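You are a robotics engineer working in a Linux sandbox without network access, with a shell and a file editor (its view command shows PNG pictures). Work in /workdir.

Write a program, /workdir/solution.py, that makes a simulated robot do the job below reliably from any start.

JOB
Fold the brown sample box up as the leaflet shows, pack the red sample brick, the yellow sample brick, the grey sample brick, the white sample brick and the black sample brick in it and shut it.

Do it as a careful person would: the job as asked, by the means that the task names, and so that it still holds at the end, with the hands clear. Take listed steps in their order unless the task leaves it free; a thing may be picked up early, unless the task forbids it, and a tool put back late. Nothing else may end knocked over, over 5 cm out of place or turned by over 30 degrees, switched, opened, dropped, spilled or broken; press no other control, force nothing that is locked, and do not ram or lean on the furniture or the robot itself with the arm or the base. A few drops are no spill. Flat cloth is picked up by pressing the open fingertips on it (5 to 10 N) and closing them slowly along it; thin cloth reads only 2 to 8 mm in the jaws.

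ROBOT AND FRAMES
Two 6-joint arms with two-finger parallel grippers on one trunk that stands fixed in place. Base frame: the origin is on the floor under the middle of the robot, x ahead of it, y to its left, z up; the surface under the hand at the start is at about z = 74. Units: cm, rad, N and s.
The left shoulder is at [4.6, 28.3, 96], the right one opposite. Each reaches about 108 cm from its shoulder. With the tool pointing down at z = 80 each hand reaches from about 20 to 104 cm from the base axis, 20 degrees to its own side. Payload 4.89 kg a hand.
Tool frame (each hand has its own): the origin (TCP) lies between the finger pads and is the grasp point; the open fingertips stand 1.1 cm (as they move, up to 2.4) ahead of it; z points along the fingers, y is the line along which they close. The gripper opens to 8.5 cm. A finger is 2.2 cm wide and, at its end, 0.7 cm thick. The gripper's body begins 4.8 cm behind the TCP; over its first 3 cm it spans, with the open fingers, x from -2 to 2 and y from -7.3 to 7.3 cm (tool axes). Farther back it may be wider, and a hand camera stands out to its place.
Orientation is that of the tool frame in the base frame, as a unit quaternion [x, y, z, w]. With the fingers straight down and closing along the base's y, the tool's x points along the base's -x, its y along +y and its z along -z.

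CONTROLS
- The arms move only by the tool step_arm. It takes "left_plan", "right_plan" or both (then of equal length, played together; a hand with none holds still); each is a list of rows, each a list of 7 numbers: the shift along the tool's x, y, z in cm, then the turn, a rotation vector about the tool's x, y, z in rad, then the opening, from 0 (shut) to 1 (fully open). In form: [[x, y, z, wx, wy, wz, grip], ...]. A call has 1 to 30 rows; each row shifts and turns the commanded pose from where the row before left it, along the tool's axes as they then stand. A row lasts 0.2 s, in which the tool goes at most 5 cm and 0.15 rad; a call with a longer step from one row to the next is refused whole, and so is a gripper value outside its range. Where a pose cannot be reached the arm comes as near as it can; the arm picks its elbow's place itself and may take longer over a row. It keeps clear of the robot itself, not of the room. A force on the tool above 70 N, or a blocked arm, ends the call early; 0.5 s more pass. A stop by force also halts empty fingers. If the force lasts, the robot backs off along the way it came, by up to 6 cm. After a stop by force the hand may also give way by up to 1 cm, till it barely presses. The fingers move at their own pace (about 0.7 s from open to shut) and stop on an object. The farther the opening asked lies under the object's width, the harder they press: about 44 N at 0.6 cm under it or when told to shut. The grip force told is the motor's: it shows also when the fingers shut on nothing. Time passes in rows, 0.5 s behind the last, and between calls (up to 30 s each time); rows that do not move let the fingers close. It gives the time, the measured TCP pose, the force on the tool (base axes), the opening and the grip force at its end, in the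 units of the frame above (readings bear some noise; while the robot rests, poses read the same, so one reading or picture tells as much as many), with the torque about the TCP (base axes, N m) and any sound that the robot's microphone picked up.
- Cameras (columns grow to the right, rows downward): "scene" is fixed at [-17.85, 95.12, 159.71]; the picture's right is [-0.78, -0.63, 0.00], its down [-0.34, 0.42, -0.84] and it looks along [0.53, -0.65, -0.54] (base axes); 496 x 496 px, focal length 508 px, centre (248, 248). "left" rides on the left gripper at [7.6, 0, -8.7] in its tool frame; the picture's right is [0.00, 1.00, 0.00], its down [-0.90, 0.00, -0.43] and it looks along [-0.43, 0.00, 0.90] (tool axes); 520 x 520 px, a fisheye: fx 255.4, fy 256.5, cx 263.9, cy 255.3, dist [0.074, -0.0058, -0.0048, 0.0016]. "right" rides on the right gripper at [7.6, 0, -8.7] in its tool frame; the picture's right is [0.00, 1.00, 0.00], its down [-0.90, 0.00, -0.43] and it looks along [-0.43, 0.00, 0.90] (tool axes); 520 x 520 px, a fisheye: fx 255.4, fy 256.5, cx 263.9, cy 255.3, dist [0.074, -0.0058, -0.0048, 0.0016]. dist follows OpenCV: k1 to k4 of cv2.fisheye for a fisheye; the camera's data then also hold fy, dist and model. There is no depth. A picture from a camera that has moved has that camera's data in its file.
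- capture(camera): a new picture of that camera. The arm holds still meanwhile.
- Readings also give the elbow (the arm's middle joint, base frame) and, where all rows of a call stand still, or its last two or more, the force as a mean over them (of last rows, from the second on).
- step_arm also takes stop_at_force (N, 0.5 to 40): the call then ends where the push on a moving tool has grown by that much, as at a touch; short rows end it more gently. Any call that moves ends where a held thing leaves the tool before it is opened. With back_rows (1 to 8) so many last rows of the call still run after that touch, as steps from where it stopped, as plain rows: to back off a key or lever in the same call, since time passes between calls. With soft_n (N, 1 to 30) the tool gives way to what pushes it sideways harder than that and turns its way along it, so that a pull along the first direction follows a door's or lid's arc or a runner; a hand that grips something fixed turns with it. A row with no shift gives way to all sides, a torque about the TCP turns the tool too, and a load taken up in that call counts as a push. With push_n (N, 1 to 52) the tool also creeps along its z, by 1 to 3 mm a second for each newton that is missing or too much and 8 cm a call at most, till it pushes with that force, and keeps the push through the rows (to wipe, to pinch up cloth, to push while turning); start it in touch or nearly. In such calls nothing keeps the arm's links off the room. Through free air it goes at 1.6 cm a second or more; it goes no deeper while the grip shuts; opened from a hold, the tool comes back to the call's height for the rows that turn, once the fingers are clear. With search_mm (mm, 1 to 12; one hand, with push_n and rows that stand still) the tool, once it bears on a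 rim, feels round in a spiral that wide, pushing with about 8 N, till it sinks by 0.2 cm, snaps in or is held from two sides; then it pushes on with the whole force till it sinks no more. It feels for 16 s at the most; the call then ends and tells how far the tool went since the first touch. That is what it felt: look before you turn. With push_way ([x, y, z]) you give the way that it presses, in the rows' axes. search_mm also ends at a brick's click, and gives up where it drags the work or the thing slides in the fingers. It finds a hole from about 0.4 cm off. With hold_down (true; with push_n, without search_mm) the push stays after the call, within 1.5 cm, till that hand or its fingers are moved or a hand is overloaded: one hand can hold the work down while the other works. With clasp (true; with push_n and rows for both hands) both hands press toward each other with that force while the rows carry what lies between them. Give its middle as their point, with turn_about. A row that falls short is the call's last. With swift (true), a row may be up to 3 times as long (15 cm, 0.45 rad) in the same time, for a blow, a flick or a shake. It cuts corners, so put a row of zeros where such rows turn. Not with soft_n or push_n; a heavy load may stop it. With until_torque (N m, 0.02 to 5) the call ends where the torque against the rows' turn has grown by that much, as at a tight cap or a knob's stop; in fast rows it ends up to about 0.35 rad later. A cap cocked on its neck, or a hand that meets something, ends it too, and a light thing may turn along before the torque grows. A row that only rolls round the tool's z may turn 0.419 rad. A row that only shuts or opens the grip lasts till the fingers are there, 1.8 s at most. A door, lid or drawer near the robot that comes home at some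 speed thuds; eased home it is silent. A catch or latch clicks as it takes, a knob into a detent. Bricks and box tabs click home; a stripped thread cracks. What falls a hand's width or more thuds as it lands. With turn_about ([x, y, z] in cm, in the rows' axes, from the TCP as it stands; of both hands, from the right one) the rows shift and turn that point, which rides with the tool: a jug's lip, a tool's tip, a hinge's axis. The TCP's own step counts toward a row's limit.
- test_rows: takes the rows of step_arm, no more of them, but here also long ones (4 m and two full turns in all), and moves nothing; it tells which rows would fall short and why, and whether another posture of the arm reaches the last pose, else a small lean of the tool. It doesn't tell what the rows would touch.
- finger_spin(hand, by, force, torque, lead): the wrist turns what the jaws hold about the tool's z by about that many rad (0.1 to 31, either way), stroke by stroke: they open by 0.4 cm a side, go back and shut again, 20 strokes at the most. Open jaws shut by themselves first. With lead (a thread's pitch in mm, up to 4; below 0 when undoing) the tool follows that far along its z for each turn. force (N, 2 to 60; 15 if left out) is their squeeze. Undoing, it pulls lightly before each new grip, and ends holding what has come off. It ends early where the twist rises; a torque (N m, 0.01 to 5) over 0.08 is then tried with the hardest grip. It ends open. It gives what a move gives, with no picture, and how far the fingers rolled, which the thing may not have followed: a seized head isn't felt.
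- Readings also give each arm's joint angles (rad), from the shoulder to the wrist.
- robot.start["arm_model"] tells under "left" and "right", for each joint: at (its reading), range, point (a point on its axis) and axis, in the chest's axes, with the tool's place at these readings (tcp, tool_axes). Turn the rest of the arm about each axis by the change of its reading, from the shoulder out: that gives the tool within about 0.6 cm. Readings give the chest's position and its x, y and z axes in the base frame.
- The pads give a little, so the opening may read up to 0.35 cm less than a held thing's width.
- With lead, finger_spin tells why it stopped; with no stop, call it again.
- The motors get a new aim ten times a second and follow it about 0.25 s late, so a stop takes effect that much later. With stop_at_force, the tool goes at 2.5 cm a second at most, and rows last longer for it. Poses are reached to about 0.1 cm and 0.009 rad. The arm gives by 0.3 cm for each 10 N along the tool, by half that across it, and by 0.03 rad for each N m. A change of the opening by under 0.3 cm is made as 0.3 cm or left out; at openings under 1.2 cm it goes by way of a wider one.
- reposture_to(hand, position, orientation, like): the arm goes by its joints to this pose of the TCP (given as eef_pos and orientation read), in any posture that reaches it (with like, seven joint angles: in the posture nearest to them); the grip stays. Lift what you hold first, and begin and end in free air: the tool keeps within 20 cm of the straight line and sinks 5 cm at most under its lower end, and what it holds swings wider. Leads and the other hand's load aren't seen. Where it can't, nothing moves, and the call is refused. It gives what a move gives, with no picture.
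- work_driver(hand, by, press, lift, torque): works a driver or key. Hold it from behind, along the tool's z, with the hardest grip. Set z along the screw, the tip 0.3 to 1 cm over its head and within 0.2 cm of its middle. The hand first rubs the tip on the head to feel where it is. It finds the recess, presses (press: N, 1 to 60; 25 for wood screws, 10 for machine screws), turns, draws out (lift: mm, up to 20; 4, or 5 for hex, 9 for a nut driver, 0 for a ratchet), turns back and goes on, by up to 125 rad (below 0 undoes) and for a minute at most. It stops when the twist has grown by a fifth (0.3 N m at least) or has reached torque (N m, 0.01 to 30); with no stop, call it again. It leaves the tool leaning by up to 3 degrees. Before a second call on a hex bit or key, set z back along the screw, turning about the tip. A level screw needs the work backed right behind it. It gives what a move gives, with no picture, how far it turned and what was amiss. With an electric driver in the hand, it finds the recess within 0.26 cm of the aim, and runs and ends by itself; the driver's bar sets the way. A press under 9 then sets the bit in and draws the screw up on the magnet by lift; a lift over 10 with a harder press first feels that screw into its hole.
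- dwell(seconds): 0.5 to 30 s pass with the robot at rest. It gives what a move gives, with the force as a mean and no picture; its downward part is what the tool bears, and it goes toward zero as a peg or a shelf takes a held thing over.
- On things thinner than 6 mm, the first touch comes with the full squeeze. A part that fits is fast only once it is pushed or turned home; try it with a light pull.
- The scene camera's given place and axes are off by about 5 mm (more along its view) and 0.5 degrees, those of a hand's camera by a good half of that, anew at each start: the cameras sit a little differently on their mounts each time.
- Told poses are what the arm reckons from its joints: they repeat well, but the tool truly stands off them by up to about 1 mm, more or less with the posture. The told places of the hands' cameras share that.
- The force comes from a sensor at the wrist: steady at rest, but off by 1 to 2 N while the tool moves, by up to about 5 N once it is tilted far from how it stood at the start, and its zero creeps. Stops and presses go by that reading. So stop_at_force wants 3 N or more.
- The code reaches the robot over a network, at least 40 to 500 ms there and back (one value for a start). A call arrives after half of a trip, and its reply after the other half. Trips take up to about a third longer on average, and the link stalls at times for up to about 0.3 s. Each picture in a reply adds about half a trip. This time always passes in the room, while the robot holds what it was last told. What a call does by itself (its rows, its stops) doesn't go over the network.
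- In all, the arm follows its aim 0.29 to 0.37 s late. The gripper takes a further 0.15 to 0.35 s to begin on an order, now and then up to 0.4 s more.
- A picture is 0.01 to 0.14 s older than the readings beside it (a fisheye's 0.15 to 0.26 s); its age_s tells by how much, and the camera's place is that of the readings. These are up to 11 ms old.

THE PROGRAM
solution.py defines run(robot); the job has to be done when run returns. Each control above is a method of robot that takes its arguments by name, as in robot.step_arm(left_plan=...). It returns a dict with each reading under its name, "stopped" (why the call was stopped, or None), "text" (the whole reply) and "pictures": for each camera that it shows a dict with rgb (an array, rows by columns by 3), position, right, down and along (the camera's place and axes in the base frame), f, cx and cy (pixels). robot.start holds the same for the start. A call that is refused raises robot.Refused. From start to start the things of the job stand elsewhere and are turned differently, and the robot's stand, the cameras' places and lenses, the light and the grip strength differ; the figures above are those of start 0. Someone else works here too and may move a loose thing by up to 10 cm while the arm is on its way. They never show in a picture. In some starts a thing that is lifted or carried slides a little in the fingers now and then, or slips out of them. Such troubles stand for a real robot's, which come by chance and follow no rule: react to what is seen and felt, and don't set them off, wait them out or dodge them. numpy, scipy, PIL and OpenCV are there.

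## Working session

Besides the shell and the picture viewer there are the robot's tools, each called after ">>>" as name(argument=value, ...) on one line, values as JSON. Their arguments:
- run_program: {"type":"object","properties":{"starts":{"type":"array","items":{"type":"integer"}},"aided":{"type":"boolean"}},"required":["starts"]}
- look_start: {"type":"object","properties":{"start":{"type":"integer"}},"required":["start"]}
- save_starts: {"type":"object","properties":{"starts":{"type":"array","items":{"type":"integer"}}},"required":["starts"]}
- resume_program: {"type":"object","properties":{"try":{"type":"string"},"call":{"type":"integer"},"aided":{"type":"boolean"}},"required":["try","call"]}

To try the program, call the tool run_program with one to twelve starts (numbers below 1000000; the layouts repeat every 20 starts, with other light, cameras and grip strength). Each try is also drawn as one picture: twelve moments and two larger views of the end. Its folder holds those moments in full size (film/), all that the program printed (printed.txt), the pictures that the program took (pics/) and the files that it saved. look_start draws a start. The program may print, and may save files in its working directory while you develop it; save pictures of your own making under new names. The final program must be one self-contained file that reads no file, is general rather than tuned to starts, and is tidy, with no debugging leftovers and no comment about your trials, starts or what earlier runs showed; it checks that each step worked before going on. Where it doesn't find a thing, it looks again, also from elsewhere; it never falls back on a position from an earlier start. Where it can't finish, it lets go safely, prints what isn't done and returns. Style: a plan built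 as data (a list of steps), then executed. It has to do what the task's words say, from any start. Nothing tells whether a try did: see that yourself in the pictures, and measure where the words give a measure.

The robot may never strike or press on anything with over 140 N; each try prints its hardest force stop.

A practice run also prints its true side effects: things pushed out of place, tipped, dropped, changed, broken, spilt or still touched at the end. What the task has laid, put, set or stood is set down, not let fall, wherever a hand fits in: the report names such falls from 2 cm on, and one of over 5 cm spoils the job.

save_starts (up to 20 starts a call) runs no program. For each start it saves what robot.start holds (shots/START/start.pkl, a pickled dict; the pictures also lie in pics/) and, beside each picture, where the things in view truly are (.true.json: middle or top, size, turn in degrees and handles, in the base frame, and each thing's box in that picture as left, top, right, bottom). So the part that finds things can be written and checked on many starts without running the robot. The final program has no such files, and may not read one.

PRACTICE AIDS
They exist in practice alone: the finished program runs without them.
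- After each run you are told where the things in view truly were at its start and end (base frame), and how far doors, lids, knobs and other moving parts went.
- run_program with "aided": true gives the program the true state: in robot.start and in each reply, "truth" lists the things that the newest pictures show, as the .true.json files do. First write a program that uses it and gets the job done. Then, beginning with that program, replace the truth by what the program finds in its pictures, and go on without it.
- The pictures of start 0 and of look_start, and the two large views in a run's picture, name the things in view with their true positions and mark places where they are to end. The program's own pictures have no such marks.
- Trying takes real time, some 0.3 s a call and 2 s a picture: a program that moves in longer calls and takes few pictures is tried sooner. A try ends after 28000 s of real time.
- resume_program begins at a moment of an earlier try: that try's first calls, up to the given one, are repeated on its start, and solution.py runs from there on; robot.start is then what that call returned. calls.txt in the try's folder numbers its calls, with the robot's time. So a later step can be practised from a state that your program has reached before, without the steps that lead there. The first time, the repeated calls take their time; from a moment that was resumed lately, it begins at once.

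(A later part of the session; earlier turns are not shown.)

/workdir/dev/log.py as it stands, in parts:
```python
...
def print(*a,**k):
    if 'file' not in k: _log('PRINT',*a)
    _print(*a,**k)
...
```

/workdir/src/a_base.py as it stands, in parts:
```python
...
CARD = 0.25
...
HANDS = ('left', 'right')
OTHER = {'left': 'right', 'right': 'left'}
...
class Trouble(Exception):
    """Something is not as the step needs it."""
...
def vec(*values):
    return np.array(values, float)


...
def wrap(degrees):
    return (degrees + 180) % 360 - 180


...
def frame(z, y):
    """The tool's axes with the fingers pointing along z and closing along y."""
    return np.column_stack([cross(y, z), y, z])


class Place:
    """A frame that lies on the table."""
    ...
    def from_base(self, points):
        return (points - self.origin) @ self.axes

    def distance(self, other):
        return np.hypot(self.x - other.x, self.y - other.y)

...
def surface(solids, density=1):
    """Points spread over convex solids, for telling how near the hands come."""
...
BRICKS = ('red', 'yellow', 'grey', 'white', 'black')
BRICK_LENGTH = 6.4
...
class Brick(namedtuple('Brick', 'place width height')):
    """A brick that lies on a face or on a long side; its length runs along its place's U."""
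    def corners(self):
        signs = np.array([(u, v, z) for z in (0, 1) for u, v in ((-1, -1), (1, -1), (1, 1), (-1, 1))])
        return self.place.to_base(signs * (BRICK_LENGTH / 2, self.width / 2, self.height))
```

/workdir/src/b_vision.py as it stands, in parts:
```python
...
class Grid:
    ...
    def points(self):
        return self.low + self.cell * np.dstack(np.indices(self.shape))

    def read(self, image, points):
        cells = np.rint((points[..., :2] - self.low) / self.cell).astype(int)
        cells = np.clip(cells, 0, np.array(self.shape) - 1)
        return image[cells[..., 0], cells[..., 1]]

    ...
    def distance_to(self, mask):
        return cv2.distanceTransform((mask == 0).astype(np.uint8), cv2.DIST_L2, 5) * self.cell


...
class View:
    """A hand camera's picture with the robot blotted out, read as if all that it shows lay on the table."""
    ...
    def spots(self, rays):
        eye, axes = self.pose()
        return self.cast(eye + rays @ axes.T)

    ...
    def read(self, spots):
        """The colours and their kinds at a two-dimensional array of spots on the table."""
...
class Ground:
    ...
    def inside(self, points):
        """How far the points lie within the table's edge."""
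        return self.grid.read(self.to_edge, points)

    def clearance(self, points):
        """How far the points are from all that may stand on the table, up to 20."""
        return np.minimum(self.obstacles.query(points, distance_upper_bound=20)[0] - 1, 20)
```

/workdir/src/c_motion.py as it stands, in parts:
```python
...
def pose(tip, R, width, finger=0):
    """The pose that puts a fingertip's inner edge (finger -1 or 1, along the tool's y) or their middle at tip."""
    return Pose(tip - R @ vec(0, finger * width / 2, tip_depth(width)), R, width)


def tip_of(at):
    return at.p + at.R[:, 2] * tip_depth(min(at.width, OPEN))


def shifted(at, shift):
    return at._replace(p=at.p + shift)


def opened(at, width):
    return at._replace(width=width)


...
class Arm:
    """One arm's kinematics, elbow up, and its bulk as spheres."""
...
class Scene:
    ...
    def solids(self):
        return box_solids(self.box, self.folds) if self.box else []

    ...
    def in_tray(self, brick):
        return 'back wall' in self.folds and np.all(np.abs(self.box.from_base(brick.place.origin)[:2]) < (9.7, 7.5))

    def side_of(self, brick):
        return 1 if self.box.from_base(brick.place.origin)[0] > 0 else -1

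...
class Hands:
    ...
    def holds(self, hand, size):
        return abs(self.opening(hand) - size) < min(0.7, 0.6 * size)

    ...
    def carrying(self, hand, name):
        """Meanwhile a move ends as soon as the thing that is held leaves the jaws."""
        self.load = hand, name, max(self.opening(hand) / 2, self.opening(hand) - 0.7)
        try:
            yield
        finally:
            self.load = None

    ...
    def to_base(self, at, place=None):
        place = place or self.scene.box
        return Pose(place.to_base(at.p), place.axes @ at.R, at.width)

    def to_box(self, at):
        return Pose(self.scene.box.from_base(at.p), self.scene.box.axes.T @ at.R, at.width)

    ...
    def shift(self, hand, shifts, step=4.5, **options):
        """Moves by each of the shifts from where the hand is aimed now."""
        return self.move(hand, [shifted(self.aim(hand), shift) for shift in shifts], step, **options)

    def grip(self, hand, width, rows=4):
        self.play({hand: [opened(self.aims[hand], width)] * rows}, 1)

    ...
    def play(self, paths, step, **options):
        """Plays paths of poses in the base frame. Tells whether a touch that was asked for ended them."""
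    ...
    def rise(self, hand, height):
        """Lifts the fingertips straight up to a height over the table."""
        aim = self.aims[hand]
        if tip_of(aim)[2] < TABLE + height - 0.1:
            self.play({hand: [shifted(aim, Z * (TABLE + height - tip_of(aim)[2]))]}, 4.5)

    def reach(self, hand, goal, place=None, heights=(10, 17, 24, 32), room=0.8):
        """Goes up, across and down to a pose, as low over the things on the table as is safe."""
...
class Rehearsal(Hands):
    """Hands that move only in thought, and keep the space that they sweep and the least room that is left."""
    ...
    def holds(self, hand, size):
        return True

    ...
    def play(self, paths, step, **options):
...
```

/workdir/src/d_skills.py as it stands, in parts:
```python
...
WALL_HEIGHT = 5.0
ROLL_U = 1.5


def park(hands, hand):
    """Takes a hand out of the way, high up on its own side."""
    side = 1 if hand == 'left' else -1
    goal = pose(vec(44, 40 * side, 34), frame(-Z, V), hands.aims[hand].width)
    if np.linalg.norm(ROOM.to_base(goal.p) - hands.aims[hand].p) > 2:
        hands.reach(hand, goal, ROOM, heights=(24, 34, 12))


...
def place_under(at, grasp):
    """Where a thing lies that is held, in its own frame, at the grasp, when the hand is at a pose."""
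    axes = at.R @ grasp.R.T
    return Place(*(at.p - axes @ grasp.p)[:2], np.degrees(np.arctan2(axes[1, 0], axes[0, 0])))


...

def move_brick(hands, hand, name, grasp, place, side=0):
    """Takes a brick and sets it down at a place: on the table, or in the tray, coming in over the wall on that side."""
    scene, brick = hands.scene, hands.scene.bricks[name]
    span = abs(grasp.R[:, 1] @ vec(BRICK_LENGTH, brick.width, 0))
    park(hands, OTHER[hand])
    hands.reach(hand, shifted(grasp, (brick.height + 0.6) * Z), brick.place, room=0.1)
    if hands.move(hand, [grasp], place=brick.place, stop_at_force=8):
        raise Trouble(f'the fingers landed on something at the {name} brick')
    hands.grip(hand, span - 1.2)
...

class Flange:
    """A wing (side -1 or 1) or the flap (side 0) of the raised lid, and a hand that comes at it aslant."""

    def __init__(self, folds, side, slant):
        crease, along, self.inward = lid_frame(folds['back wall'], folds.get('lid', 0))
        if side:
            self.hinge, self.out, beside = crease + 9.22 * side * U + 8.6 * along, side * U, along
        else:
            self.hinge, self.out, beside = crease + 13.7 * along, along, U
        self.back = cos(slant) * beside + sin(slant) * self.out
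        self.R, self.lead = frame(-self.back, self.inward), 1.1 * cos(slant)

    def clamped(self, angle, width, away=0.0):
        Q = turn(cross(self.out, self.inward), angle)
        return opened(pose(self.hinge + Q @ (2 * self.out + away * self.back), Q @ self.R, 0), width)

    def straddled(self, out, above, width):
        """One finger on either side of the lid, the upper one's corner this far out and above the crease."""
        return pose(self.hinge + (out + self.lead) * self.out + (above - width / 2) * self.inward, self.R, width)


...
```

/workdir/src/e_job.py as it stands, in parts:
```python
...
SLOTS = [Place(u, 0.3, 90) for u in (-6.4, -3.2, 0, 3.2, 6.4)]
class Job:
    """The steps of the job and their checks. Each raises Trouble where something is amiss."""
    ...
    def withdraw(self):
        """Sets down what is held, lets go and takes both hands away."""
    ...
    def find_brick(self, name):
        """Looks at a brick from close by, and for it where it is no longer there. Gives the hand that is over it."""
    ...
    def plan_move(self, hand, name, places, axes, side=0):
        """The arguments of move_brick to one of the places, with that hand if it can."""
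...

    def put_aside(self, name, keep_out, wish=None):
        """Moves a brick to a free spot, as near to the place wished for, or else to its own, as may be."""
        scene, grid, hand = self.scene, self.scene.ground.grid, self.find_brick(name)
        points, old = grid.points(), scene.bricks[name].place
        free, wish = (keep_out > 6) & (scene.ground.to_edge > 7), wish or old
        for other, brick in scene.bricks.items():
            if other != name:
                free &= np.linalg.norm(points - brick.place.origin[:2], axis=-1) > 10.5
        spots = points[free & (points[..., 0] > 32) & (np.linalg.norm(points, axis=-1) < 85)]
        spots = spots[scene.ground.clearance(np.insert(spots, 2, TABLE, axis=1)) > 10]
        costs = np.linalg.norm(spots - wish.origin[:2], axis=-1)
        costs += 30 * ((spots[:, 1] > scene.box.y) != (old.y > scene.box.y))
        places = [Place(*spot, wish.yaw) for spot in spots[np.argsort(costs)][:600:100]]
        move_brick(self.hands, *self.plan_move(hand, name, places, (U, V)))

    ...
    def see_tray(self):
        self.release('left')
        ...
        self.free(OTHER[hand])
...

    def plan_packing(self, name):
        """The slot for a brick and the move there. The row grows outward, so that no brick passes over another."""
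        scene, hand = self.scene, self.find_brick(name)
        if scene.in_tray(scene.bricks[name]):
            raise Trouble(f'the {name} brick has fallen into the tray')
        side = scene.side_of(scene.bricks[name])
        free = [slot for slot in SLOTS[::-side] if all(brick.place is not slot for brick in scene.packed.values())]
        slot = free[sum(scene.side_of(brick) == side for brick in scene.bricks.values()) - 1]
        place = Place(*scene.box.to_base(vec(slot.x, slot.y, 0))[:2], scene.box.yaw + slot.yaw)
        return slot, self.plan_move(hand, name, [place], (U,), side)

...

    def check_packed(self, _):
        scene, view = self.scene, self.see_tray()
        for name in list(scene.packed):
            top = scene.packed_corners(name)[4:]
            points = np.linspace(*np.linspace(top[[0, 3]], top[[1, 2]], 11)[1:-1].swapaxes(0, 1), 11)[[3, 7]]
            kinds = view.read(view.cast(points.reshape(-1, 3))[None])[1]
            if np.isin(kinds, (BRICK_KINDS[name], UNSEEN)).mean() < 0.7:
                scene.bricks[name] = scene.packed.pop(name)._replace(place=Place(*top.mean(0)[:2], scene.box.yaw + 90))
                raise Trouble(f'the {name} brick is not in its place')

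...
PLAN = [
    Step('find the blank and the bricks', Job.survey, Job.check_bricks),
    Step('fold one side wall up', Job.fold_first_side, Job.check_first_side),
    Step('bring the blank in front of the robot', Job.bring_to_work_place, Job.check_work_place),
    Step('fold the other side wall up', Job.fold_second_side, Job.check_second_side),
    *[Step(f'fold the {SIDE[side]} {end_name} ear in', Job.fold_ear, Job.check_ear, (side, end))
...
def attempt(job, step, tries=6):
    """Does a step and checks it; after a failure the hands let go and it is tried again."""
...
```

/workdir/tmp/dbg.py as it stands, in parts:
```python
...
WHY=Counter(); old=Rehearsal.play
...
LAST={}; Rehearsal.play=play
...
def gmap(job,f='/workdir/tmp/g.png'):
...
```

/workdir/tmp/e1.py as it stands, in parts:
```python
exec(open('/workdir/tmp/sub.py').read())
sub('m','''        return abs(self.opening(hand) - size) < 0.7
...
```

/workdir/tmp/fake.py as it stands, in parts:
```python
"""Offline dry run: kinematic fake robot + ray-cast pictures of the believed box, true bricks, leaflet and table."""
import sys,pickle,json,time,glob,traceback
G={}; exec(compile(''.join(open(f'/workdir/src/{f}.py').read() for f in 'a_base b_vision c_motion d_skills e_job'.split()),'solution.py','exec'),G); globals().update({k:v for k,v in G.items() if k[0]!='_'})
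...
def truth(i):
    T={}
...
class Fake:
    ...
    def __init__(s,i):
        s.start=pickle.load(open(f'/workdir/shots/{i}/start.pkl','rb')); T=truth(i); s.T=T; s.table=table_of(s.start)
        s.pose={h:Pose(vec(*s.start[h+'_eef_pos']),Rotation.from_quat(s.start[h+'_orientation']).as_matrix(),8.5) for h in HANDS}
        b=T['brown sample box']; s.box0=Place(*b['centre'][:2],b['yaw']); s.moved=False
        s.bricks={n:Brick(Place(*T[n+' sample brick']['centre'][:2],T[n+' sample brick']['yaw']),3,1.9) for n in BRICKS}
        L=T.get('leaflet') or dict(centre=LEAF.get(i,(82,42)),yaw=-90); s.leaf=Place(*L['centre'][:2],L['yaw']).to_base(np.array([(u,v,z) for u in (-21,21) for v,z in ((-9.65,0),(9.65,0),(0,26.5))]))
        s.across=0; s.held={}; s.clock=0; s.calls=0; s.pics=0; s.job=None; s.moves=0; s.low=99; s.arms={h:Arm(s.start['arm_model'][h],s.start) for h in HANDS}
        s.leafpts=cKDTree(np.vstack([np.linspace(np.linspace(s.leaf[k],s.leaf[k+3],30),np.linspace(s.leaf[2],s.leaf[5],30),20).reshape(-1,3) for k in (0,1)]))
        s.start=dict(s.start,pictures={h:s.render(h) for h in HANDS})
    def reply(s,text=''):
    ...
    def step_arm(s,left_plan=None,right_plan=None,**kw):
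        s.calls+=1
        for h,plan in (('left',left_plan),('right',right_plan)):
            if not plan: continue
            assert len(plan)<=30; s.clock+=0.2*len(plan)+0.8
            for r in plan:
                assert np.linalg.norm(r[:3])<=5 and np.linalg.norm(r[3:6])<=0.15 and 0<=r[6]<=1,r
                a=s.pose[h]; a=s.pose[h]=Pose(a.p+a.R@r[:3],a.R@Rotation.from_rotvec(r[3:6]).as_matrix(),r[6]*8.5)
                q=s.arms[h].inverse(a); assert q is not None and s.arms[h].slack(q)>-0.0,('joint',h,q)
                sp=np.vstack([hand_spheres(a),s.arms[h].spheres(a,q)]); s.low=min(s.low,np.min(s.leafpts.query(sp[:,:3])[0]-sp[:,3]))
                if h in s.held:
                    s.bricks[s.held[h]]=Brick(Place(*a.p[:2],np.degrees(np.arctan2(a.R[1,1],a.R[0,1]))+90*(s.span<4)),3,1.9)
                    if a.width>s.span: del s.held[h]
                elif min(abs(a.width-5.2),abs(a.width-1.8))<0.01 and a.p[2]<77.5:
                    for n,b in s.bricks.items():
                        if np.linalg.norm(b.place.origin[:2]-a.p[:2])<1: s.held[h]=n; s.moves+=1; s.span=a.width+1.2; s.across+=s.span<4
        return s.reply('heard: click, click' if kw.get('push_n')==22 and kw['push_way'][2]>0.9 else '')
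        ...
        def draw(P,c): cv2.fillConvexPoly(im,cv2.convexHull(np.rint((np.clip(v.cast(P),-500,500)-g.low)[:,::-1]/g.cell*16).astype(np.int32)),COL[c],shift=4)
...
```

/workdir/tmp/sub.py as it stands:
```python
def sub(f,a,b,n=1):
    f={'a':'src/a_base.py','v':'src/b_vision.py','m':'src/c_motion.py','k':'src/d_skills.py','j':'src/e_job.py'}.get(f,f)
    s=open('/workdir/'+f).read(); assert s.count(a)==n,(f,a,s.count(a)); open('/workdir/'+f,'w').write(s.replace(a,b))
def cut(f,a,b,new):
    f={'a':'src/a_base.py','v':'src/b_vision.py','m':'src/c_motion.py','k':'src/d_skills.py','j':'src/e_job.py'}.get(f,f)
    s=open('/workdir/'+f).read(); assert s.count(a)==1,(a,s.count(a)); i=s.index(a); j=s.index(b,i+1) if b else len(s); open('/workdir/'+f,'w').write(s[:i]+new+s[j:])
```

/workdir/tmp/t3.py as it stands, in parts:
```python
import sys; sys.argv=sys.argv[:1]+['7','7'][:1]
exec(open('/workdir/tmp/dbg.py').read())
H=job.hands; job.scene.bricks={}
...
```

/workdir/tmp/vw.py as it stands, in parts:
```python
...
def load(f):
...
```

```bash
cd /workdir && ls runs/047_start16 | grep -v pkl; cat runs/047_start16/printed.txt | head -30; for d in runs/046_* runs/047_*; do echo -n "$d: "; grep -h "move_brick" $d/log.txt | grep "stop_at_force=5" | grep "as much" | grep -v put_aside | sed -E 's/.*[lr]:\[ *[-0-9.]+ +[-0-9.]+ +([-0-9.]+) *\].*/\1/' | tr '\n' ' '; echo; done; grep -h -B2 -A1 "slipped out" runs/046_*/log.txt | cut -c1-220 | head -50
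```

```text
calls.txt
film
film.png
log.txt
pics
printed.txt
solution.py
DROP red brick u=6.3 slot=0.7 moving=True (array([6.31, 0.28, 1.2 ]), 2, 0)
Could not pack the red brick: the red brick slipped out.
DROP yellow brick u=6.0 slot=3.9 moving=False (array([5.95, 0.29, 1.2 ]), 2, 0)
Could not pack the yellow brick: the yellow brick slipped out.
DROP grey brick u=10.9 slot=7.1 moving=True (array([13.34,  0.39,  0.9 ]), 6, 0)
Could not pack the grey brick: the grey brick slipped out.
DROP white brick u=-10.7 slot=-3.9 moving=False (array([-12.06,  -0.69,   1.5 ]), 10, 90)
Could not pack the white brick: the white brick slipped out.
DROP black brick u=-8.9 slot=-7.1 moving=False (array([-8.09,  0.3 ,  1.8 ]), 0, 90)
Could not pack the black brick: the black brick slipped out.
Could not shut the lid: the box does not look as it should.
The box is folded, packed and shut.
782 calls, 1447 s, real 2544 s; Bw=87 Fw=89 Iw=94 LBe=89 LFe=90 Lw=90 Ls=90 Lid=91 Fl=88 RBe=89 RFe=90 Rw=88 Rs=89 Wt=85
runs/046_start0: 0.72 0.71 0.77 0.75 0.74 
runs/046_start1: 0.81 0.73 0.81 0.74 0.78 
runs/046_start10: 0.73 0.77 0.79 0.78 0.8 
runs/046_start14: 0.78 0.76 2.63 0.8 0.76 
runs/046_start15: 0.68 0.79 0.76 0.75 0.78 
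runs/046_start2: 0.74 0.72 1.11 
runs/046_start4: 0.77 0.72 2.56 0.74 
runs/046_start7: 0.79 
runs/047_start12: 0.73 1.58 0.7 
runs/047_start13: 0.77 0.8 0.84 0.76 0.75 
runs/047_start16: 0.73 0.76 0.76 0.78 0.76 
runs/047_start18: 0.81 0.73 0.74 0.77 0.75 
runs/047_start19: 1.65 0.77 0.82 1.58 0.78 
runs/047_start5: 1.62 0.85 0.94 1.55 0.8 
runs/047_start6: 0.77 0.82 0.83 0.8 0.87 
runs/047_start8: 0.83 0.78 0.76 0.76 0.76 
runs/047_start9: 1.67 2.86 2.83 1.62 0.79 1.63 
[375 763s] pack>move_brick>reach:737  r:[3.35 0.32 6.51] F[ 0.  0. -0.] w5.25 r4 
[376 764s] pack>move_brick>reach:739  r:[3.45 0.23 3.05] F[-0.  0.  0.] w5.25 r1 
[376 764s] PRINT Could not pack the yellow brick: the yellow brick slipped out.
[377 766s] park>reach>rise:725  r:[ 3.46  0.2  23.95] F[ 0. -0. -0.] w5.25 r5 
--
[75 118s] put_aside>move_brick>reach:737  r:[-35.42  -5.03   3.21] F[ 0. -0. -1.] w5.24 r1 
[76 118s] put_aside>move_brick>reach:739  r:[-35.3   -4.99   2.8 ] F[ 0. -0. -0.] w5.24 r1 
[76 118s] PRINT Could not fold one side wall up: the red brick slipped out.
[77 120s] park>reach>rise:725  r:[-35.35  -5.07  23.98] F[ 0. -0. -0.] w5.24 r5 
--
[371 763s] pack>move_brick>reach:737  r:[-0.02  0.26  6.5 ] F[ 1. -0. -0.] w5.26 r15 
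[372 764s] pack>move_brick>reach:739  r:[-0.01  0.28  3.1 ] F[ 0. -0.  0.] w5.26 r1 
[372 764s] PRINT Could not pack the red brick: the red brick slipped out.
[373 766s] park>reach>rise:725  r:[ 0.02  0.29 24.  ] F[ 1.  0. -0.] w5.26 r5 
--
[404 817s] put_aside>move_brick>reach:737  r:[29.67 -3.22  3.18] F[0. 0. 0.] w0.68 r1 
[405 818s] put_aside>move_brick>reach:739  r:[29.71 -3.32  3.09] F[1. 0. 0.] w0.68 r1 
[405 818s] PRINT Could not pack the red brick: the red brick slipped out.
[406 820s] park>reach>rise:725  r:[29.68 -3.3  23.93] F[ 1.  0. -0.] w0.68 r5 
```

```bash
cd /workdir && cat tmp/dbg.py tmp/lib.py; ls runs/047_start12/state*; grep -n "white" runs/047_start12/log.txt | cut -c1-200 | head -40
```

```text
import sys; sys.argv=sys.argv[:1]+sys.argv[1:]
__name__='x'; exec(open('/workdir/tmp/fake.py').read())
from collections import Counter
WHY=Counter(); old=Rehearsal.play
def play(self,paths,step,**o):
    try: return old(self,paths,step,**o)
    except Trouble as e:
        st=[f.name for f in traceback.extract_stack() if f.filename=='solution.py' and f.name not in('rehearse','choose','perform','move','play','dry')]
        for hand in paths:
            at=self.aims[hand]
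            if str(e)=='out of reach': WHY[(*st[-3:],hand,'reach')]+=1; continue
            own,whole,slack=self.bulk(hand); other=self.bulk(OTHER[hand])[1]; w=[self.arms[n].wrist(self.aims[n]) for n in HANDS]; q=self.arms[hand].inverse(at)
            L=self.arms[hand].limits
            m={'joint%d'%(np.argmin(np.minimum(q-L[:,0],L[:,1]-q)-9*((np.arange(6)==4)&(q<0.22)))+1):20*(slack-.06),'arms':np.min(cdist(whole[:,:3],other[:,:3])-whole[:,3:]-other[:,3])-.5,'ground':np.min(self.scene.ground.clearance(whole[:,:3])-whole[:,3])-1.5,'table':4*(np.min((whole[:,2]-whole[:,3])[whole[:,3]>2])-TABLE-.5)}
            k=min(m,key=m.get); WHY[(*st[-3:],hand,k)]+=1; LAST[k]=(hand,tip_of(at).round(1),round(m[k],1),*([part(i) for i in np.unravel_index(np.argmin(cdist(whole[:,:3],other[:,:3])-whole[:,3:]-other[:,3]),(len(whole),)*2)] if k=='arms' else [part(np.argmin(self.scene.ground.clearance(whole[:,:3])-whole[:,3]))] if k=='ground' else []))
        raise
def part(i):
    for n,k in (('body',6),('palm',3),('cam',6),('fing',14),('upper',11),('elb',4),('fore',13),('w1',5),('w2',5)):
        if i<k: return n
        i-=k
LAST={}; Rehearsal.play=play
oldc=Hands.choose
def choose(self,skill,*a,**k):
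    if not isinstance(self,Rehearsal): WHY.clear()
    return oldc(self,skill,*a,**k)
Hands.choose=choose
for i in map(int,sys.argv[1:]):
    r,job=dry(i,len(sys.argv)==2)
    for k,n in WHY.most_common(8): print('   ',n,k)
    print(LAST)
def gmap(job,f='/workdir/tmp/g.png'):
    g=job.scene.ground; im=np.zeros(g.grid.shape+(3,),np.uint8); im[g.to_edge>0]=(60,120,60); im[g.clearance(np.insert(g.grid.points(),2,74,axis=2))<0.2]=(200,200,200)
    if job.keep_out is not None: im[job.keep_out==0]//=2
    im[g.grid.draw(job.scene.solids())>0]=(60,130,190); im[g.grid.draw([b.corners() for b in r.bricks.values()])>0]=(0,0,255); im[g.grid.draw([r.leaf])>0,0]=255
    cv2.imwrite(f,cv2.resize(im[::-1,::-1],None,fx=2,fy=2,interpolation=0))
gmap(job)
import sys,pickle,json,time,glob,traceback
import __main__
exec(compile(''.join(open(f'/workdir/src/{f}.py').read() for f in 'a_base b_vision c_motion d_skills e_job'.split()),'solution.py','exec'),__main__.__dict__)
runs/047_start12/state_00_64.pkl
runs/047_start12/state_01_95.pkl
runs/047_start12/state_02_119.pkl
runs/047_start12/state_03_150.pkl
runs/047_start12/state_04_182.pkl
runs/047_start12/state_05_195.pkl
runs/047_start12/state_06_228.pkl
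runs/047_start12/state_07_241.pkl
runs/047_start12/state_08_274.pkl
runs/047_start12/state_09_287.pkl
runs/047_start12/state_10_343.pkl
runs/047_start12/state_11_411.pkl
runs/047_start12/state_12_463.pkl
runs/047_start12/state_13_643.pkl
47:[44 59s]   BRICKS black(59.7,29.2,77,h1.9)err([0.08 0.  ],-5) red(52.1,-29.1,21,h1.9)err([-0.05  0.13],-3) yellow(31.3,-19.2,64,h1.9)err([-0.05  0.11],2) grey(62.2,-32.9,155,h1.9)err([ 0.02 -0.05],
120:[95 161s]   BRICKS white(39.2,26.7,9,h1.9)err([0.22 0.33],2)
135:[106 183s]   BRICKS white(39.3,26.7,8,h1.9)err([0.2  0.35],3)
576:[463 829s] ===== pack the white brick
590:[474 844s]   BRICKS black(59.5,29.2,80,h1.9)err([ 0.15 -0.21],-8) white(39.5,27.0,12,h1.9)err([-0.04  0.14],-1)
601:[484 862s] PRINT DROP white brick u=-4.2 slot=-3.9 moving=True (array([-5.18,  0.39,  1.2 ]), 2, 0)
603:[485 863s] PRINT Could not pack the white brick: the white brick slipped out.
613:[492 876s]   BRICKS white(51.6,2.8,-1,h1.9)err([-0.02  0.07],2)
621:[499 889s]   BRICKS white(51.6,2.8,1,h1.9)err([0.  0.1],-0)
626:[503 892s]   BRICKS white(51.7,2.8,-180,h1.9)err([ 0.09 -0.1 ],1)
644:[520 925s]   BRICKS white(37.1,-2.3,-180,h1.9)err([ 0.12 -0.22],-1)
645:[520 925s] PRINT Could not pack the white brick: the arms have no room to move brick.
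655:[527 940s]   BRICKS white(36.9,-2.3,-1,h1.9)err([0.13 0.23],0)
660:[531 945s]   BRICKS white(37.1,-2.4,-180,h1.9)err([ 0.13 -0.25],-1)
665:[535 949s]   BRICKS white(37.1,-2.4,-180,h1.9)err([ 0.1  -0.25],-1)
681:[550 977s]   BRICKS white(37.0,-2.8,179,h1.9)err([ 0.04 -0.16],0)
682:[550 977s] PRINT Could not pack the white brick: the arms have no room to move brick.
692:[557 992s]   BRICKS white(36.9,-2.8,179,h1.9)err([-0.11 -0.19],0)
697:[561 997s]   BRICKS white(37.0,-2.8,-180,h1.9)err([ 0.02 -0.17],-1)
702:[565 1001s]   BRICKS white(37.1,-2.8,-180,h1.9)err([ 0.14 -0.2 ],-1)
718:[580 1029s]   BRICKS white(37.1,-2.9,179,h1.9)err([ 0.17 -0.22],0)
719:[580 1029s] PRINT Could not pack the white brick: the arms have no room to move brick.
729:[587 1044s]   BRICKS white(36.8,-2.9,180,h1.9)err([-0.12 -0.22],-1)
734:[591 1049s]   BRICKS white(37.0,-2.9,-180,h1.9)err([ 0.08 -0.22],-1)
739:[595 1053s]   BRICKS white(37.1,-2.9,-180,h1.9)err([ 0.16 -0.2 ],-1)
755:[610 1081s]   BRICKS white(37.1,-2.9,0,h1.9)err([-0.12  0.23],-1)
756:[610 1081s] PRINT Could not pack the white brick: the arms have no room to move brick.
766:[617 1096s]   BRICKS white(36.8,-2.9,179,h1.9)err([-0.15 -0.17],-0)
771:[621 1101s]   BRICKS white(37.1,-2.9,0,h1.9)err([-0.07  0.2 ],-1)
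776:[625 1105s]   BRICKS white(37.1,-3.0,179,h1.9)err([ 0.12 -0.26],0)
792:[640 1133s]   BRICKS white(37.0,-3.0,-1,h1.9)err([-0.03  0.16],0)
793:[640 1133s] PRINT Could not pack the white brick: the arms have no room to move brick.
797:[643 1141s] PRINT 643 1141s pack the white brick: FAILED (51,-2,-91) Rs=89
798:[643 1141s] PRINT Not done: pack the white brick; pack the black brick; fold the left wing in; fold the right wing in; fold the flap in; shut the lid; take the hands away.
```

```bash
cd /workdir && cp -r src tmp/src_047 && python3 - <<'E'
exec(open('/workdir/tmp/sub.py').read())
cut('k',"def move_brick(","class Flange:",'''def lower_into_tray(hands, hand, goal, side, heights):
    """Takes a brick just over a side wall, down inside it, and along the floor to above its slot."""
    entry = shifted(goal, (ENTRY_U * side - goal.p[0]) * U)
    low = 0.4 + max((brick.height for brick in hands.scene.packed.values() if (brick.place.x - goal.p[0]) * side > 1),
                    default=0)
    hands.reach(hand, shifted(entry, 8 * side * U + OVER_WALL * Z), heights=heights)
    hands.move(hand, [shifted(entry, z * Z) for z in (OVER_WALL, low + 2.2)], step=3)
    if hands.move(hand, [shifted(entry, low * Z)], stop_at_force=5):
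        hands.shift(hand, [0.4 * Z])
    hands.shift(hand, [goal.p - entry.p], step=1.5)


def move_brick(hands, hand, name, grasp, place, side=0):
    """Takes a brick and sets it down at a place: on the table, or in the tray by way of that side."""
    scene, brick = hands.scene, hands.scene.bricks[name]
    span = abs(grasp.R[:, 1] @ vec(BRICK_LENGTH, brick.width, 0))
    park(hands, OTHER[hand])
    hands.reach(hand, shifted(grasp, (brick.height + 0.6) * Z), brick.place, room=0.1)
    if hands.move(hand, [grasp], place=brick.place, stop_at_force=8):
        raise Trouble(f'the fingers landed on something at the {name} brick')
    hands.grip(hand, span - 1.2)
    if not hands.holds(hand, span):
        raise Trouble(f'the fingers missed the {name} brick')

    tips = tip_of(opened(grasp, span))[2]
    heights = tips + vec(6 if span < BRICK_LENGTH or scene.in_tray(brick) else 2.8, 6, 10, 17, 24)
    goal = shifted(hands.to_box(hands.to_base(opened(grasp, span - 1.2), place)), abs(side) * CARD * Z)
    del scene.bricks[name]
    try:
        with hands.carrying(hand, f'{name} brick'):
            if side:
                lower_into_tray(hands, hand, goal, side, heights)
            else:
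                hands.reach(hand, shifted(goal, 2.6 * Z), heights=heights)
            hands.move(hand, [shifted(goal, (0.3 - tips) * Z)], stop_at_force=5)
    finally:
        scene.bricks[name] = brick._replace(place=place_under(hands.aims[hand], grasp))
    hands.grip(hand, span + 1, 3)
    hands.rise(hand, 8)


''')
sub('k',"ROLL_U = 1.5\n","ROLL_U = 1.5\nENTRY_U = 7.1\nOVER_WALL = 4.95\n")
cut('j',"    def plan_packing(","    def check_packed(",'''    def choose_slot(self, name):
        """The side by which a brick comes in, and its slot. The row grows outward, so no brick passes over another."""
        scene = self.scene
        own = scene.side_of(scene.bricks[name])
        free = [slot for slot in SLOTS if all(brick.place is not slot for brick in scene.packed.values())]
        if not scene.packed:
            return own, SLOTS[::-own][sum(scene.side_of(brick) == own for brick in scene.bricks.values()) - 1]
        for side in (own, -own):
            open_end = list(itertools.takewhile(lambda slot: slot in free, SLOTS[::-side]))
            if open_end:
                return side, open_end[-1]
        return own, free[0]

    def plan_packing(self, name):
        """The slot for a brick and the move there."""
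        scene, hand = self.scene, self.find_brick(name)
        if scene.in_tray(scene.bricks[name]):
            raise Trouble(f'the {name} brick has fallen into the tray')
        side, slot = self.choose_slot(name)
        return slot, self.plan_move(hand, name, [scene.box.locate(slot)], (U,), side)

    def pack(self, last):
        """Packs the bricks up to this one. One that can't go straight to its slot is first laid beside the box."""
        scene, grid = self.scene, self.scene.ground.grid
        self.see_tray()
        for name in BRICKS[:BRICKS.index(last) + 1]:
            if name not in scene.packed:
                try:
                    slot, move = self.plan_packing(name)
                except Trouble:
                    if name not in scene.bricks:
                        raise
                    beside = scene.box.locate(Place(18 * self.choose_slot(name)[0], 0, 90))
                    self.put_aside(name, grid.distance_to(grid.draw(scene.solids())), beside)
                    slot, move = self.plan_packing(name)
                move_brick(self.hands, *move)
                scene.packed[name] = scene.bricks.pop(name)._replace(place=slot)

''')
sub('j',"costs += 30 * ((spots[:, 1] > scene.box.y) != (old.y > scene.box.y))","costs += 30 * ((spots[:, 1] > scene.box.y) != (wish.y > scene.box.y))")
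sub('j',"""        points, old = grid.points(), scene.bricks[name].place
        free, wish = (keep_out > 6) & (scene.ground.to_edge > 7), wish or old
""","""        points, wish = grid.points(), wish or scene.bricks[name].place
        free = (keep_out > 6) & (scene.ground.to_edge > 7)
""")
sub('a',"    def distance(self, other):",'''    def locate(self, place):
        """Where a place that is given in this frame lies in the base frame."""
        return Place(*self.to_base(vec(place.x, place.y, 0))[:2], self.yaw + place.yaw)

    def distance(self, other):''')
E
cat > tmp/packtest.py <<'E'
"""Offline: pack from a saved state with the bricks scattered at random around (and in) the box."""
import sys; argv=sys.argv[1:]
__name__='x'; exec(open('/workdir/tmp/fake.py').read())
import types
m=types.ModuleType('solution'); m.__dict__.update(G)
class Un(pickle.Unpickler):
    def find_class(s,mod,n): return G[n] if n in G and isinstance(G[n],type) and not mod.startswith(('numpy','scipy')) else super().find_class(mod,n)
def restore(f,i):
    st=Un(open(f,'rb')).load(); r=Fake(i); r.start=dict(r.start,arm_model=st.pop('arm_model'),**st.pop('chest')); r.arms={h:Arm(r.start['arm_model'][h],r.start) for h in HANDS}
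    job=r.job=Job(r); job.scene.__dict__.update(st.pop('scene')); job.hands.aims=st.pop('aims'); st.pop('heard'); st.pop('cameras'); k=st.pop('next'); job.__dict__.update(st)
    r.pose=dict(job.hands.aims); r.moved=True; job.hands.reading.update(r.reply())
    for h in HANDS: View(r.start['pictures'][h],job.cameras[h],np.zeros((0,4)))
    return r,job,k
def trial(d,seed):
    i=int(d.split('start')[1])%20; r,job,k=restore(glob.glob(f'/workdir/runs/{d}/state_09_*')[0],i); sc=job.scene; rng=np.random.default_rng(seed); placed={}
    for n in BRICKS:
        while True:
            p=sc.box.locate(Place(rng.uniform(-32,32),rng.uniform(-22,14),rng.uniform(0,180))); b=Brick(p,3,1.9); P=surface([b.corners()])
            if sc.ground.inside(P).min()<1 or sc.ground.clearance(P).min()<6: continue
            if any(o.place.distance(p)<8 for o in placed.values()): continue
            l=sc.box.from_base(P); inside=np.all(np.abs(l[:,:2])<(9.2,6.3)); outside=np.all((np.abs(l[:,0])>10.2)|(l[:,1]<-8)) and np.all((l[:,1]<8)|(np.abs(l[:,0])>14))
            if outside or inside and n=='red': placed[n]=b; break
    r.bricks=dict(placed); sc.bricks=dict(placed); out=[]
    G['print']=lambda *a: out.append(' '.join(a))
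    ok=all(attempt(job,st,3) for st in PLAN[k:k+5])
    print(d,seed,'ok' if ok else 'FAIL',f'moves {r.moves} across {r.across}',[b.place.x for b in sc.packed.values()],*([out,{n:(sc.box.from_base(b.place.origin)[:2].round(0),round(wrap(2*(b.place.yaw-sc.box.yaw))/2),(round(b.place.x),round(b.place.y))) for n,b in sc.bricks.items()}] if out else []),flush=True)
if argv and argv[0]!='-':
  for d in argv[0].split(','):
    for seed in range(int(argv[1]),int(argv[2])): trial(d,seed)
E
export OMP_NUM_THREADS=1; (timeout 550 python3 tmp/packtest.py 047_start12,047_start5,047_start18 0 12 > tmp/p1.txt 2>&1 &) ; timeout 550 python3 tmp/packtest.py 046_start7,046_start14,047_start9 20 32 > tmp/p2.txt 2>&1; sleep 5; cat tmp/p1.txt tmp/p2.txt | cut -c1-600
```

```text
047_start12 0 ok moves 5 across 0 [0.0, -3.2, 3.2, 6.4, -6.4]
047_start12 1 ok moves 5 across 0 [3.2, 6.4, 0.0, -3.2, -6.4]
047_start12 2 ok moves 5 across 0 [3.2, 0.0, -3.2, -6.4, 6.4]
047_start12 3 ok moves 5 across 0 [-6.4, -3.2, 0.0, 3.2, 6.4]
047_start12 4 ok moves 5 across 0 [0.0, -3.2, 3.2, 6.4, -6.4]
047_start12 5 ok moves 5 across 0 [-3.2, -6.4, 0.0, 3.2, 6.4]
047_start12 6 ok moves 5 across 0 [-3.2, 0.0, 3.2, 6.4, -6.4]
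047_start12 7 ok moves 5 across 0 [3.2, 0.0, -3.2, 6.4, -6.4]
047_start12 8 ok moves 5 across 0 [3.2, 0.0, -3.2, -6.4, 6.4]
047_start12 9 ok moves 5 across 0 [-3.2, 0.0, 3.2, -6.4, 6.4]
047_start12 10 ok moves 5 across 0 [0.0, -3.2, 3.2, -6.4, 6.4]
047_start12 11 ok moves 5 across 0 [0.0, -3.2, 3.2, 6.4, -6.4]
047_start5 0 ok moves 5 across 0 [0.0, -3.2, 3.2, 6.4, -6.4]
047_start5 1 ok moves 5 across 0 [3.2, 6.4, 0.0, -3.2, -6.4]
047_start5 2 ok moves 5 across 0 [3.2, 0.0, -3.2, -6.4, 6.4]
047_start5 3 ok moves 5 across 0 [-6.4, -3.2, 0.0, 3.2, 6.4]
047_start5 4 ok moves 5 across 0 [0.0, -3.2, 3.2, 6.4, -6.4]
047_start5 5 ok moves 5 across 0 [-3.2, -6.4, 0.0, 3.2, 6.4]
047_start5 6 ok moves 5 across 0 [-3.2, -6.4, 0.0, 3.2, 6.4]
047_start5 7 ok moves 5 across 0 [3.2, 0.0, -3.2, -6.4, 6.4]
047_start5 8 ok moves 5 across 0 [3.2, 0.0, -3.2, -6.4, 6.4]
047_start5 9 ok moves 5 across 0 [0.0, 3.2, 6.4, -3.2, -6.4]
047_start5 10 ok moves 5 across 0 [3.2, 0.0, 6.4, -3.2, -6.4]
047_start5 11 ok moves 5 across 0 [0.0, -3.2, 3.2, 6.4, -6.4]
047_start18 0 FAIL moves 3 across 0 [0.0, -3.2, 3.2] ['Could not pack the white brick: the white brick is not to be seen.', 'Could not pack the white brick: the white brick is not to be seen.', 'Could not pack the white brick: the white brick is not to be seen.'] {'black': (array([-24.,   3.]), -64, (53, 22))}
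047_start18 1 ok moves 5 across 0 [3.2, 6.4, 0.0, -3.2, -6.4]
047_start18 2 ok moves 5 across 0 [3.2, 0.0, -3.2, -6.4, 6.4]
047_start18 3 ok moves 5 across 0 [-6.4, -3.2, 0.0, 3.2, 6.4]
047_start18 4 ok moves 5 across 0 [0.0, -3.2, 3.2, 6.4, -6.4]
047_start18 5 ok moves 5 across 0 [-3.2, -6.4, 0.0, 3.2, 6.4]
047_start18 6 ok moves 5 across 0 [-3.2, 0.0, 3.2, 6.4, -6.4]
047_start18 7 ok moves 5 across 0 [3.2, 0.0, -3.2, -6.4, 6.4]
047_start18 8 ok moves 5 across 0 [3.2, 0.0, -3.2, -6.4, 6.4]
047_start18 9 ok moves 5 across 0 [0.0, 3.2, 6.4, -3.2, -6.4]
047_start18 10 ok moves 5 across 0 [0.0, -3.2, 3.2, -6.4, 6.4]
047_start18 11 ok moves 5 across 0 [0.0, -3.2, 3.2, 6.4, -6.4]
046_start7 20 ok moves 6 across 1 [0.0, -3.2, -6.4, 3.2, 6.4]
046_start7 21 FAIL moves 4 across 0 [0.0, -3.2, -6.4, 3.2] ['Could not pack the black brick: the arms have no room to move brick.', 'Could not pack the black brick: the arms have no room to move brick.', 'Could not pack the black brick: the arms have no room to move brick.'] {'black': (array([ 31., -15.]), -28, (26, -53))}
046_start7 22 ok moves 5 across 0 [-3.2, 0.0, 3.2, -6.4, 6.4]
046_start7 23 ok moves 5 across 0 [0.0, -3.2, -6.4, 3.2, 6.4]
046_start7 24 ok moves 6 across 1 [0.0, 3.2, 6.4, -3.2, -6.4]
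046_start7 25 ok moves 5 across 0 [3.2, 0.0, 6.4, -3.2, -6.4]
046_start7 26 ok moves 5 across 0 [-3.2, 0.0, -6.4, 3.2, 6.4]
046_start7 27 ok moves 5 across 0 [-3.2, 0.0, 3.2, 6.4, -6.4]
046_start7 28 FAIL moves 3 across 0 [0.0, -3.2, 3.2] ['Could not pack the white brick: the arms have no room to move brick.', 'Could not pack the white brick: the arms have no room to move brick.', 'Could not pack the white brick: the arms have no room to move brick.'] {'white': (array([ 20., -19.]), -7, (26, -41)), 'black': (array([-10., -15.]), -87, (41, -15))}
046_start7 29 FAIL moves 4 across 0 [0.0, -3.2, 3.2, -6.4] ['Could not pack the black brick: the fingers missed the black brick.', 'Could not pack the black brick: the fingers missed the black brick.', 'Could not pack the black brick: the fingers missed the black brick.'] {'black': (array([17., 13.]), -72, (57, -50))}
046_start7 30 FAIL moves 2 across 0 [-3.2, -6.4] ['Could not pack the grey brick: the fingers missed the grey brick.', 'Could not pack the grey brick: the fingers missed the grey brick.', 'Could not pack the grey brick: the fingers missed the grey brick.'] {'grey': (array([  6., -13.]), -65, (37, -30)), 'white': (array([25., -8.]), 85, (34, -50)), 'black': (array([17.,  0.]), -46, (45, -46))}
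046_start7 31 ok moves 6 across 0 [0.0, 3.2, -3.2, -6.4, 6.4]
046_start14 20 ok moves 6 across 1 [0.0, -3.2, 3.2, 6.4, -6.4]
046_start14 21 ok moves 5 across 0 [0.0, -3.2, 3.2, -6.4, 6.4]
046_start14 22 ok moves 5 across 0 [0.0, 3.2, 6.4, -3.2, -6.4]
046_start14 23 ok moves 5 across 0 [0.0, -3.2, 3.2, 6.4, -6.4]
046_start14 24 ok moves 6 across 1 [0.0, 3.2, -3.2, -6.4, 6.4]
046_start14 25 ok moves 5 across 0 [3.2, 0.0, -3.2, -6.4, 6.4]
046_start14 26 ok moves 5 across 0 [0.0, 3.2, 6.4, -3.2, -6.4]
046_start14 27 ok moves 5 across 0 [-3.2, 0.0, 3.2, 6.4, -6.4]
046_start14 28 ok moves 5 across 0 [0.0, 3.2, -3.2, 6.4, -6.4]
046_start14 29 FAIL moves 4 across 0 [0.0, -3.2, 3.2, -6.4] ['Could not pack the black brick: the fingers missed the black brick.', 'Could not pack the black brick: the fingers missed the black brick.', 'Could not pack the black brick: the fingers missed the black brick.'] {'black': (array([17., 13.]), -70, (64, -34))}
046_start14 30 ok moves 5 across 0 [-3.2, 0.0, 3.2, -6.4, 6.4]
046_start14 31 ok moves 6 across 0 [3.2, 0.0, -3.2, 6.4, -6.4]
047_start9 20 ok moves 6 across 1 [0.0, -3.2, 3.2, 6.4, -6.4]
047_start9 21 ok moves 5 across 0 [0.0, -3.2, -6.4, 3.2, 6.4]
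047_start9 22 ok moves 5 across 0 [-3.2, 0.0, 3.2, -6.4, 6.4]
047_start9 23 ok moves 5 across 0 [0.0, -3.2, 3.2, -6.4, 6.4]
047_start9 24 ok moves 6 across 1 [-3.2, 0.0, 3.2, 6.4, -6.4]
047_start9 25 ok moves 5 across 0 [3.2, 0.0, -3.2, -6.4, 6.4]
047_start9 26 ok moves 5 across 0 [-3.2, 0.0, -6.4, 3.2, 6.4]
047_start9 27 ok moves 5 across 0 [-3.2, -6.4, 0.0, 3.2, 6.4]
047_start9 28 ok moves 5 across 0 [0.0, -3.2, 3.2, 6.4, -6.4]
047_start9 29 ok moves 6 across 0 [0.0, -3.2, -6.4, 3.2, 6.4] ['Could not pack the black brick: the fingers missed the black brick.', 'Could not pack the black brick: the fingers missed the black brick.'] {}
047_start9 30 FAIL moves 2 across 0 [-3.2, -6.4] ['Could not pack the grey brick: the fingers missed the grey brick.', 'Could not pack the grey brick: the fingers missed the grey brick.', 'Could not pack the grey brick: the fingers missed the grey brick.'] {'grey': (array([  6., -13.]), -64, (38, -8)), 'white': (array([26., -7.]), 87, (44, -28)), 'black': (array([17.,  1.]), -44, (52, -19))}
047_start9 31 ok moves 5 across 0 [0.0, -3.2, 3.2, -6.4, 6.4]
```

```bash
cd /workdir && sed -i 's/and a.p\[2\]<77.5:/and a.p[2]<79:/; s/a.p\[:2\])<1: s.held/a.p[:2])<1.4: s.held/' tmp/fake.py && export OMP_NUM_THREADS=1; (python3 tmp/packtest.py 046_start7,047_start9 29 31 > tmp/p1.txt 2>&1 &); python3 - <<'E'
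import sys; sys.argv=['x','-']
exec(open('/workdir/tmp/packtest.py').read())
for i in range(20):
    T=truth(i); print(i,[tuple(round(c) for c in T[n+' sample brick']['centre'][:2]) for n in BRICKS])
r,job,k=restore(glob.glob('/workdir/runs/047_start18/state_09_*')[0],18); sc=job.scene
print(r.table, r.leaf[:3])
sc.bricks={}
for y in range(40,-61,-5):
    row=''
    for x in range(20,42,2):
        n=0
        for yaw in (0,45,90,135):
            sc.bricks={'red':Brick(Place(x,y,yaw),3,1.9)}
            hand='left' if y>0 else 'right'
            try:
                job.plan_move(hand,'red',[Place(45,25 if y>0 else -25,0)],(U,V)); n+=1
            except Trouble: pass
        row+=str(n)+' '
    print(y,row,flush=True)
E
cat tmp/p1.txt | cut -c1-500
```

```text
0 [(38, -6), (35, -17), (45, -42), (47, 24), (58, 26)]
1 [(47, -30), (75, -21), (67, -29), (54, 32), (63, 20)]
2 [(52, -21), (74, -20), (57, -32), (52, 30), (79, 30)]
3 [(55, -28), (44, -26), (64, -21), (55, 25), (47, 22)]
4 [(47, -15), (32, -6), (27, -20), (42, 27), (29, 26)]
5 [(45, -21), (62, -17), (56, -27), (43, 27), (66, 31)]
6 [(60, -26), (53, -18), (37, -18), (37, 22), (59, 34)]
7 [(45, -43), (38, -31), (54, -38), (36, 12), (45, 12)]
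8 [(44, -20), (80, -13), (61, -23), (43, 33), (58, 29)]
9 [(54, -23), (40, -27), (30, -22), (38, 29), (49, 21)]
10 [(40, 1), (39, -20), (60, -20), (39, 30), (38, 18)]
11 [(28, -22), (43, -35), (58, -26), (33, 26), (44, 17)]
12 [(52, -29), (31, -19), (62, -33), (39, 27), (60, 29)]
13 [(62, -24), (47, -10), (56, -12), (56, 35), (58, 44)]
14 [(48, -38), (68, -46), (42, -25), (60, 25), (50, 19)]
15 [(47, -21), (62, -24), (84, -26), (56, 20), (72, 24)]
16 [(66, -31), (77, -36), (56, -37), (46, 18), (65, 11)]
17 [(38, -12), (44, -26), (66, -27), (47, 36), (60, 27)]
18 [(62, -36), (34, -28), (52, -31), (51, 17), (39, 23)]
19 [(41, -16), (31, -8), (61, -10), (48, 37), (58, 35)]
[[ 29.11 -68.16  74.  ]
 [102.04 -64.8   74.  ]
 [ 96.06  65.22  74.  ]
 [ 23.14  61.87  74.  ]] [[ 67.35  59.    74.  ]
 [ 86.65  59.    74.  ]
 [ 77.    59.   100.5 ]]
40 0 0 0 0 0 0 0 0 0 0 0 
35 0 0 0 0 0 0 0 0 0 0 0 
30 0 0 0 0 0 0 0 0 0 0 0 
25 0 0 0 0 0 0 0 0 0 0 0 
20 0 0 0 0 0 0 0 0 0 0 0 
Still running in the background as job /tmp/bash_jobs.1000/14201278e473 (pid 7563).
```

```bash
cd /workdir && kill -- -$(cat /tmp/bash_jobs.1000/14201278e473/pid); cat tmp/p1.txt | cut -c1-400; export OMP_NUM_THREADS=1; timeout 500 python3 - <<'E'
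import sys; sys.argv=['x','-']
exec(open('/workdir/tmp/packtest.py').read())
r,job,k=restore(glob.glob('/workdir/runs/047_start18/state_09_*')[0],18); sc=job.scene
job.withdraw(); hands=job.hands
sc.bricks={}
print('   ',list(range(18,38,2)))
for y in range(44,-61,-8):
    row=''
    for x in range(18,38,2):
        n=0
        for yaw in (0,45,90,135):
            ok=False
            for hand in HANDS:
                for s in (0,180):
                    rh=Rehearsal(hands); at=hands.to_base(pose(vec(0,0,0.45),frame(-Z,U),8.5),Place(x,y,yaw+s)); rh.aims[hand]=at
                    try: rh.play({hand:[shifted(at,6*Z)]},4.5); ok=True
                    except Trouble: pass
            n+=ok
        row+=str(n)+' '
    print(y,row,flush=True)
E
```

```text
046_start7 29 ok moves 6 across 1 [0.0, -3.2, 3.2, -6.4, 6.4]
046_start7 30 ok moves 5 across 0 [-3.2, -6.4, 0.0, 3.2, 6.4]
047_start9 29 ok moves 6 across 1 [0.0, -3.2, -6.4, 3.2, 6.4]
047_start9 30 ok moves 5 across 0 [-3.2, -6.4, 0.0, 3.2, 6.4]
    [18, 20, 22, 24, 26, 28, 30, 32, 34, 36]
44 0 0 4 4 4 4 4 4 4 4 
36 0 0 0 4 4 4 4 4 4 4 
28 0 0 3 4 4 4 4 4 4 4 
20 3 4 4 4 4 4 4 4 4 4 
12 4 4 4 4 4 4 4 4 4 4 
4 4 4 4 4 4 4 4 4 4 4 
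-4 4 4 4 4 4 4 4 4 4 4 
-12 4 4 4 4 4 4 4 4 4 4 
-20 3 4 4 4 4 4 4 4 4 4 
-28 0 0 3 4 4 4 4 4 4 4 
-36 0 0 0 4 4 4 4 4 4 4 
-44 0 0 4 4 4 4 4 4 4 4 
-52 0 0 0 0 0 0 0 4 4 4 
-60 0 0 0 0 4 4 4 4 4 4 
```

```bash
cd /workdir && export OMP_NUM_THREADS=1; cat > tmp/why.py <<'E'
import sys; sys.argv=['x','-']
exec(open('/workdir/tmp/packtest.py').read())
s=open('/workdir/tmp/dbg.py').read(); exec(s[s.index('from collections'):s.index('for i in map')]); exec(s[s.index('def gmap'):s.index('gmap(job)\n')])
E
timeout 550 python3 - <<'E'
exec(open('/workdir/tmp/why.py').read())
for seed in (21,28):
    trial('046_start7',seed)
    for k,n in WHY.most_common(8): print('   ',n,k)
    print(LAST)
r,job,k=restore(glob.glob('/workdir/runs/046_start7/state_09_*')[0],7); gmap(job)
r,job,k=restore(glob.glob('/workdir/runs/047_start18/state_09_*')[0],18); gmap(job,'/workdir/tmp/g2.png')
cv2.imwrite('/workdir/tmp/m.png',np.hstack([cv2.imread('/workdir/tmp/g.png'),cv2.imread('/workdir/tmp/g2.png')]))
E
```

```text
046_start7 21 FAIL moves 4 across 0 [0.0, -3.2, -6.4, 3.2] ['Could not pack the black brick: the arms have no room to move brick.', 'Could not pack the black brick: the arms have no room to move brick.', 'Could not pack the black brick: the arms have no room to move brick.'] {'black': (array([ 31., -15.]), -28, (26, -53))}
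    48 ('plan_move', 'move_brick', 'reach', 'right', 'joint3')
{'arms': ('left', array([ 33.3, -34.3,  90.4]), np.float64(-1.0), 'body', 'cam'), 'joint3': ('right', array([ 25.5, -53.1,  80.6]), np.float64(-0.3))}
046_start7 28 FAIL moves 3 across 0 [0.0, -3.2, 3.2] ['Could not pack the white brick: the arms have no room to move brick.', 'Could not pack the white brick: the arms have no room to move brick.', 'Could not pack the white brick: the arms have no room to move brick.'] {'white': (array([ 20., -19.]), -7, (26, -41)), 'black': (array([-10., -15.]), -87, (41, -15))}
    96 ('plan_move', 'move_brick', 'reach', 'right', 'joint3')
    8 ('plan_move', 'move_brick', 'reach', 'left', 'arms')
{'arms': ('left', array([ 40. , -43.5,  77.2]), np.float64(-0.5), 'body', 'fing'), 'joint3': ('right', array([ 25.6, -40.8,  80.6]), np.float64(-1.3))}
```

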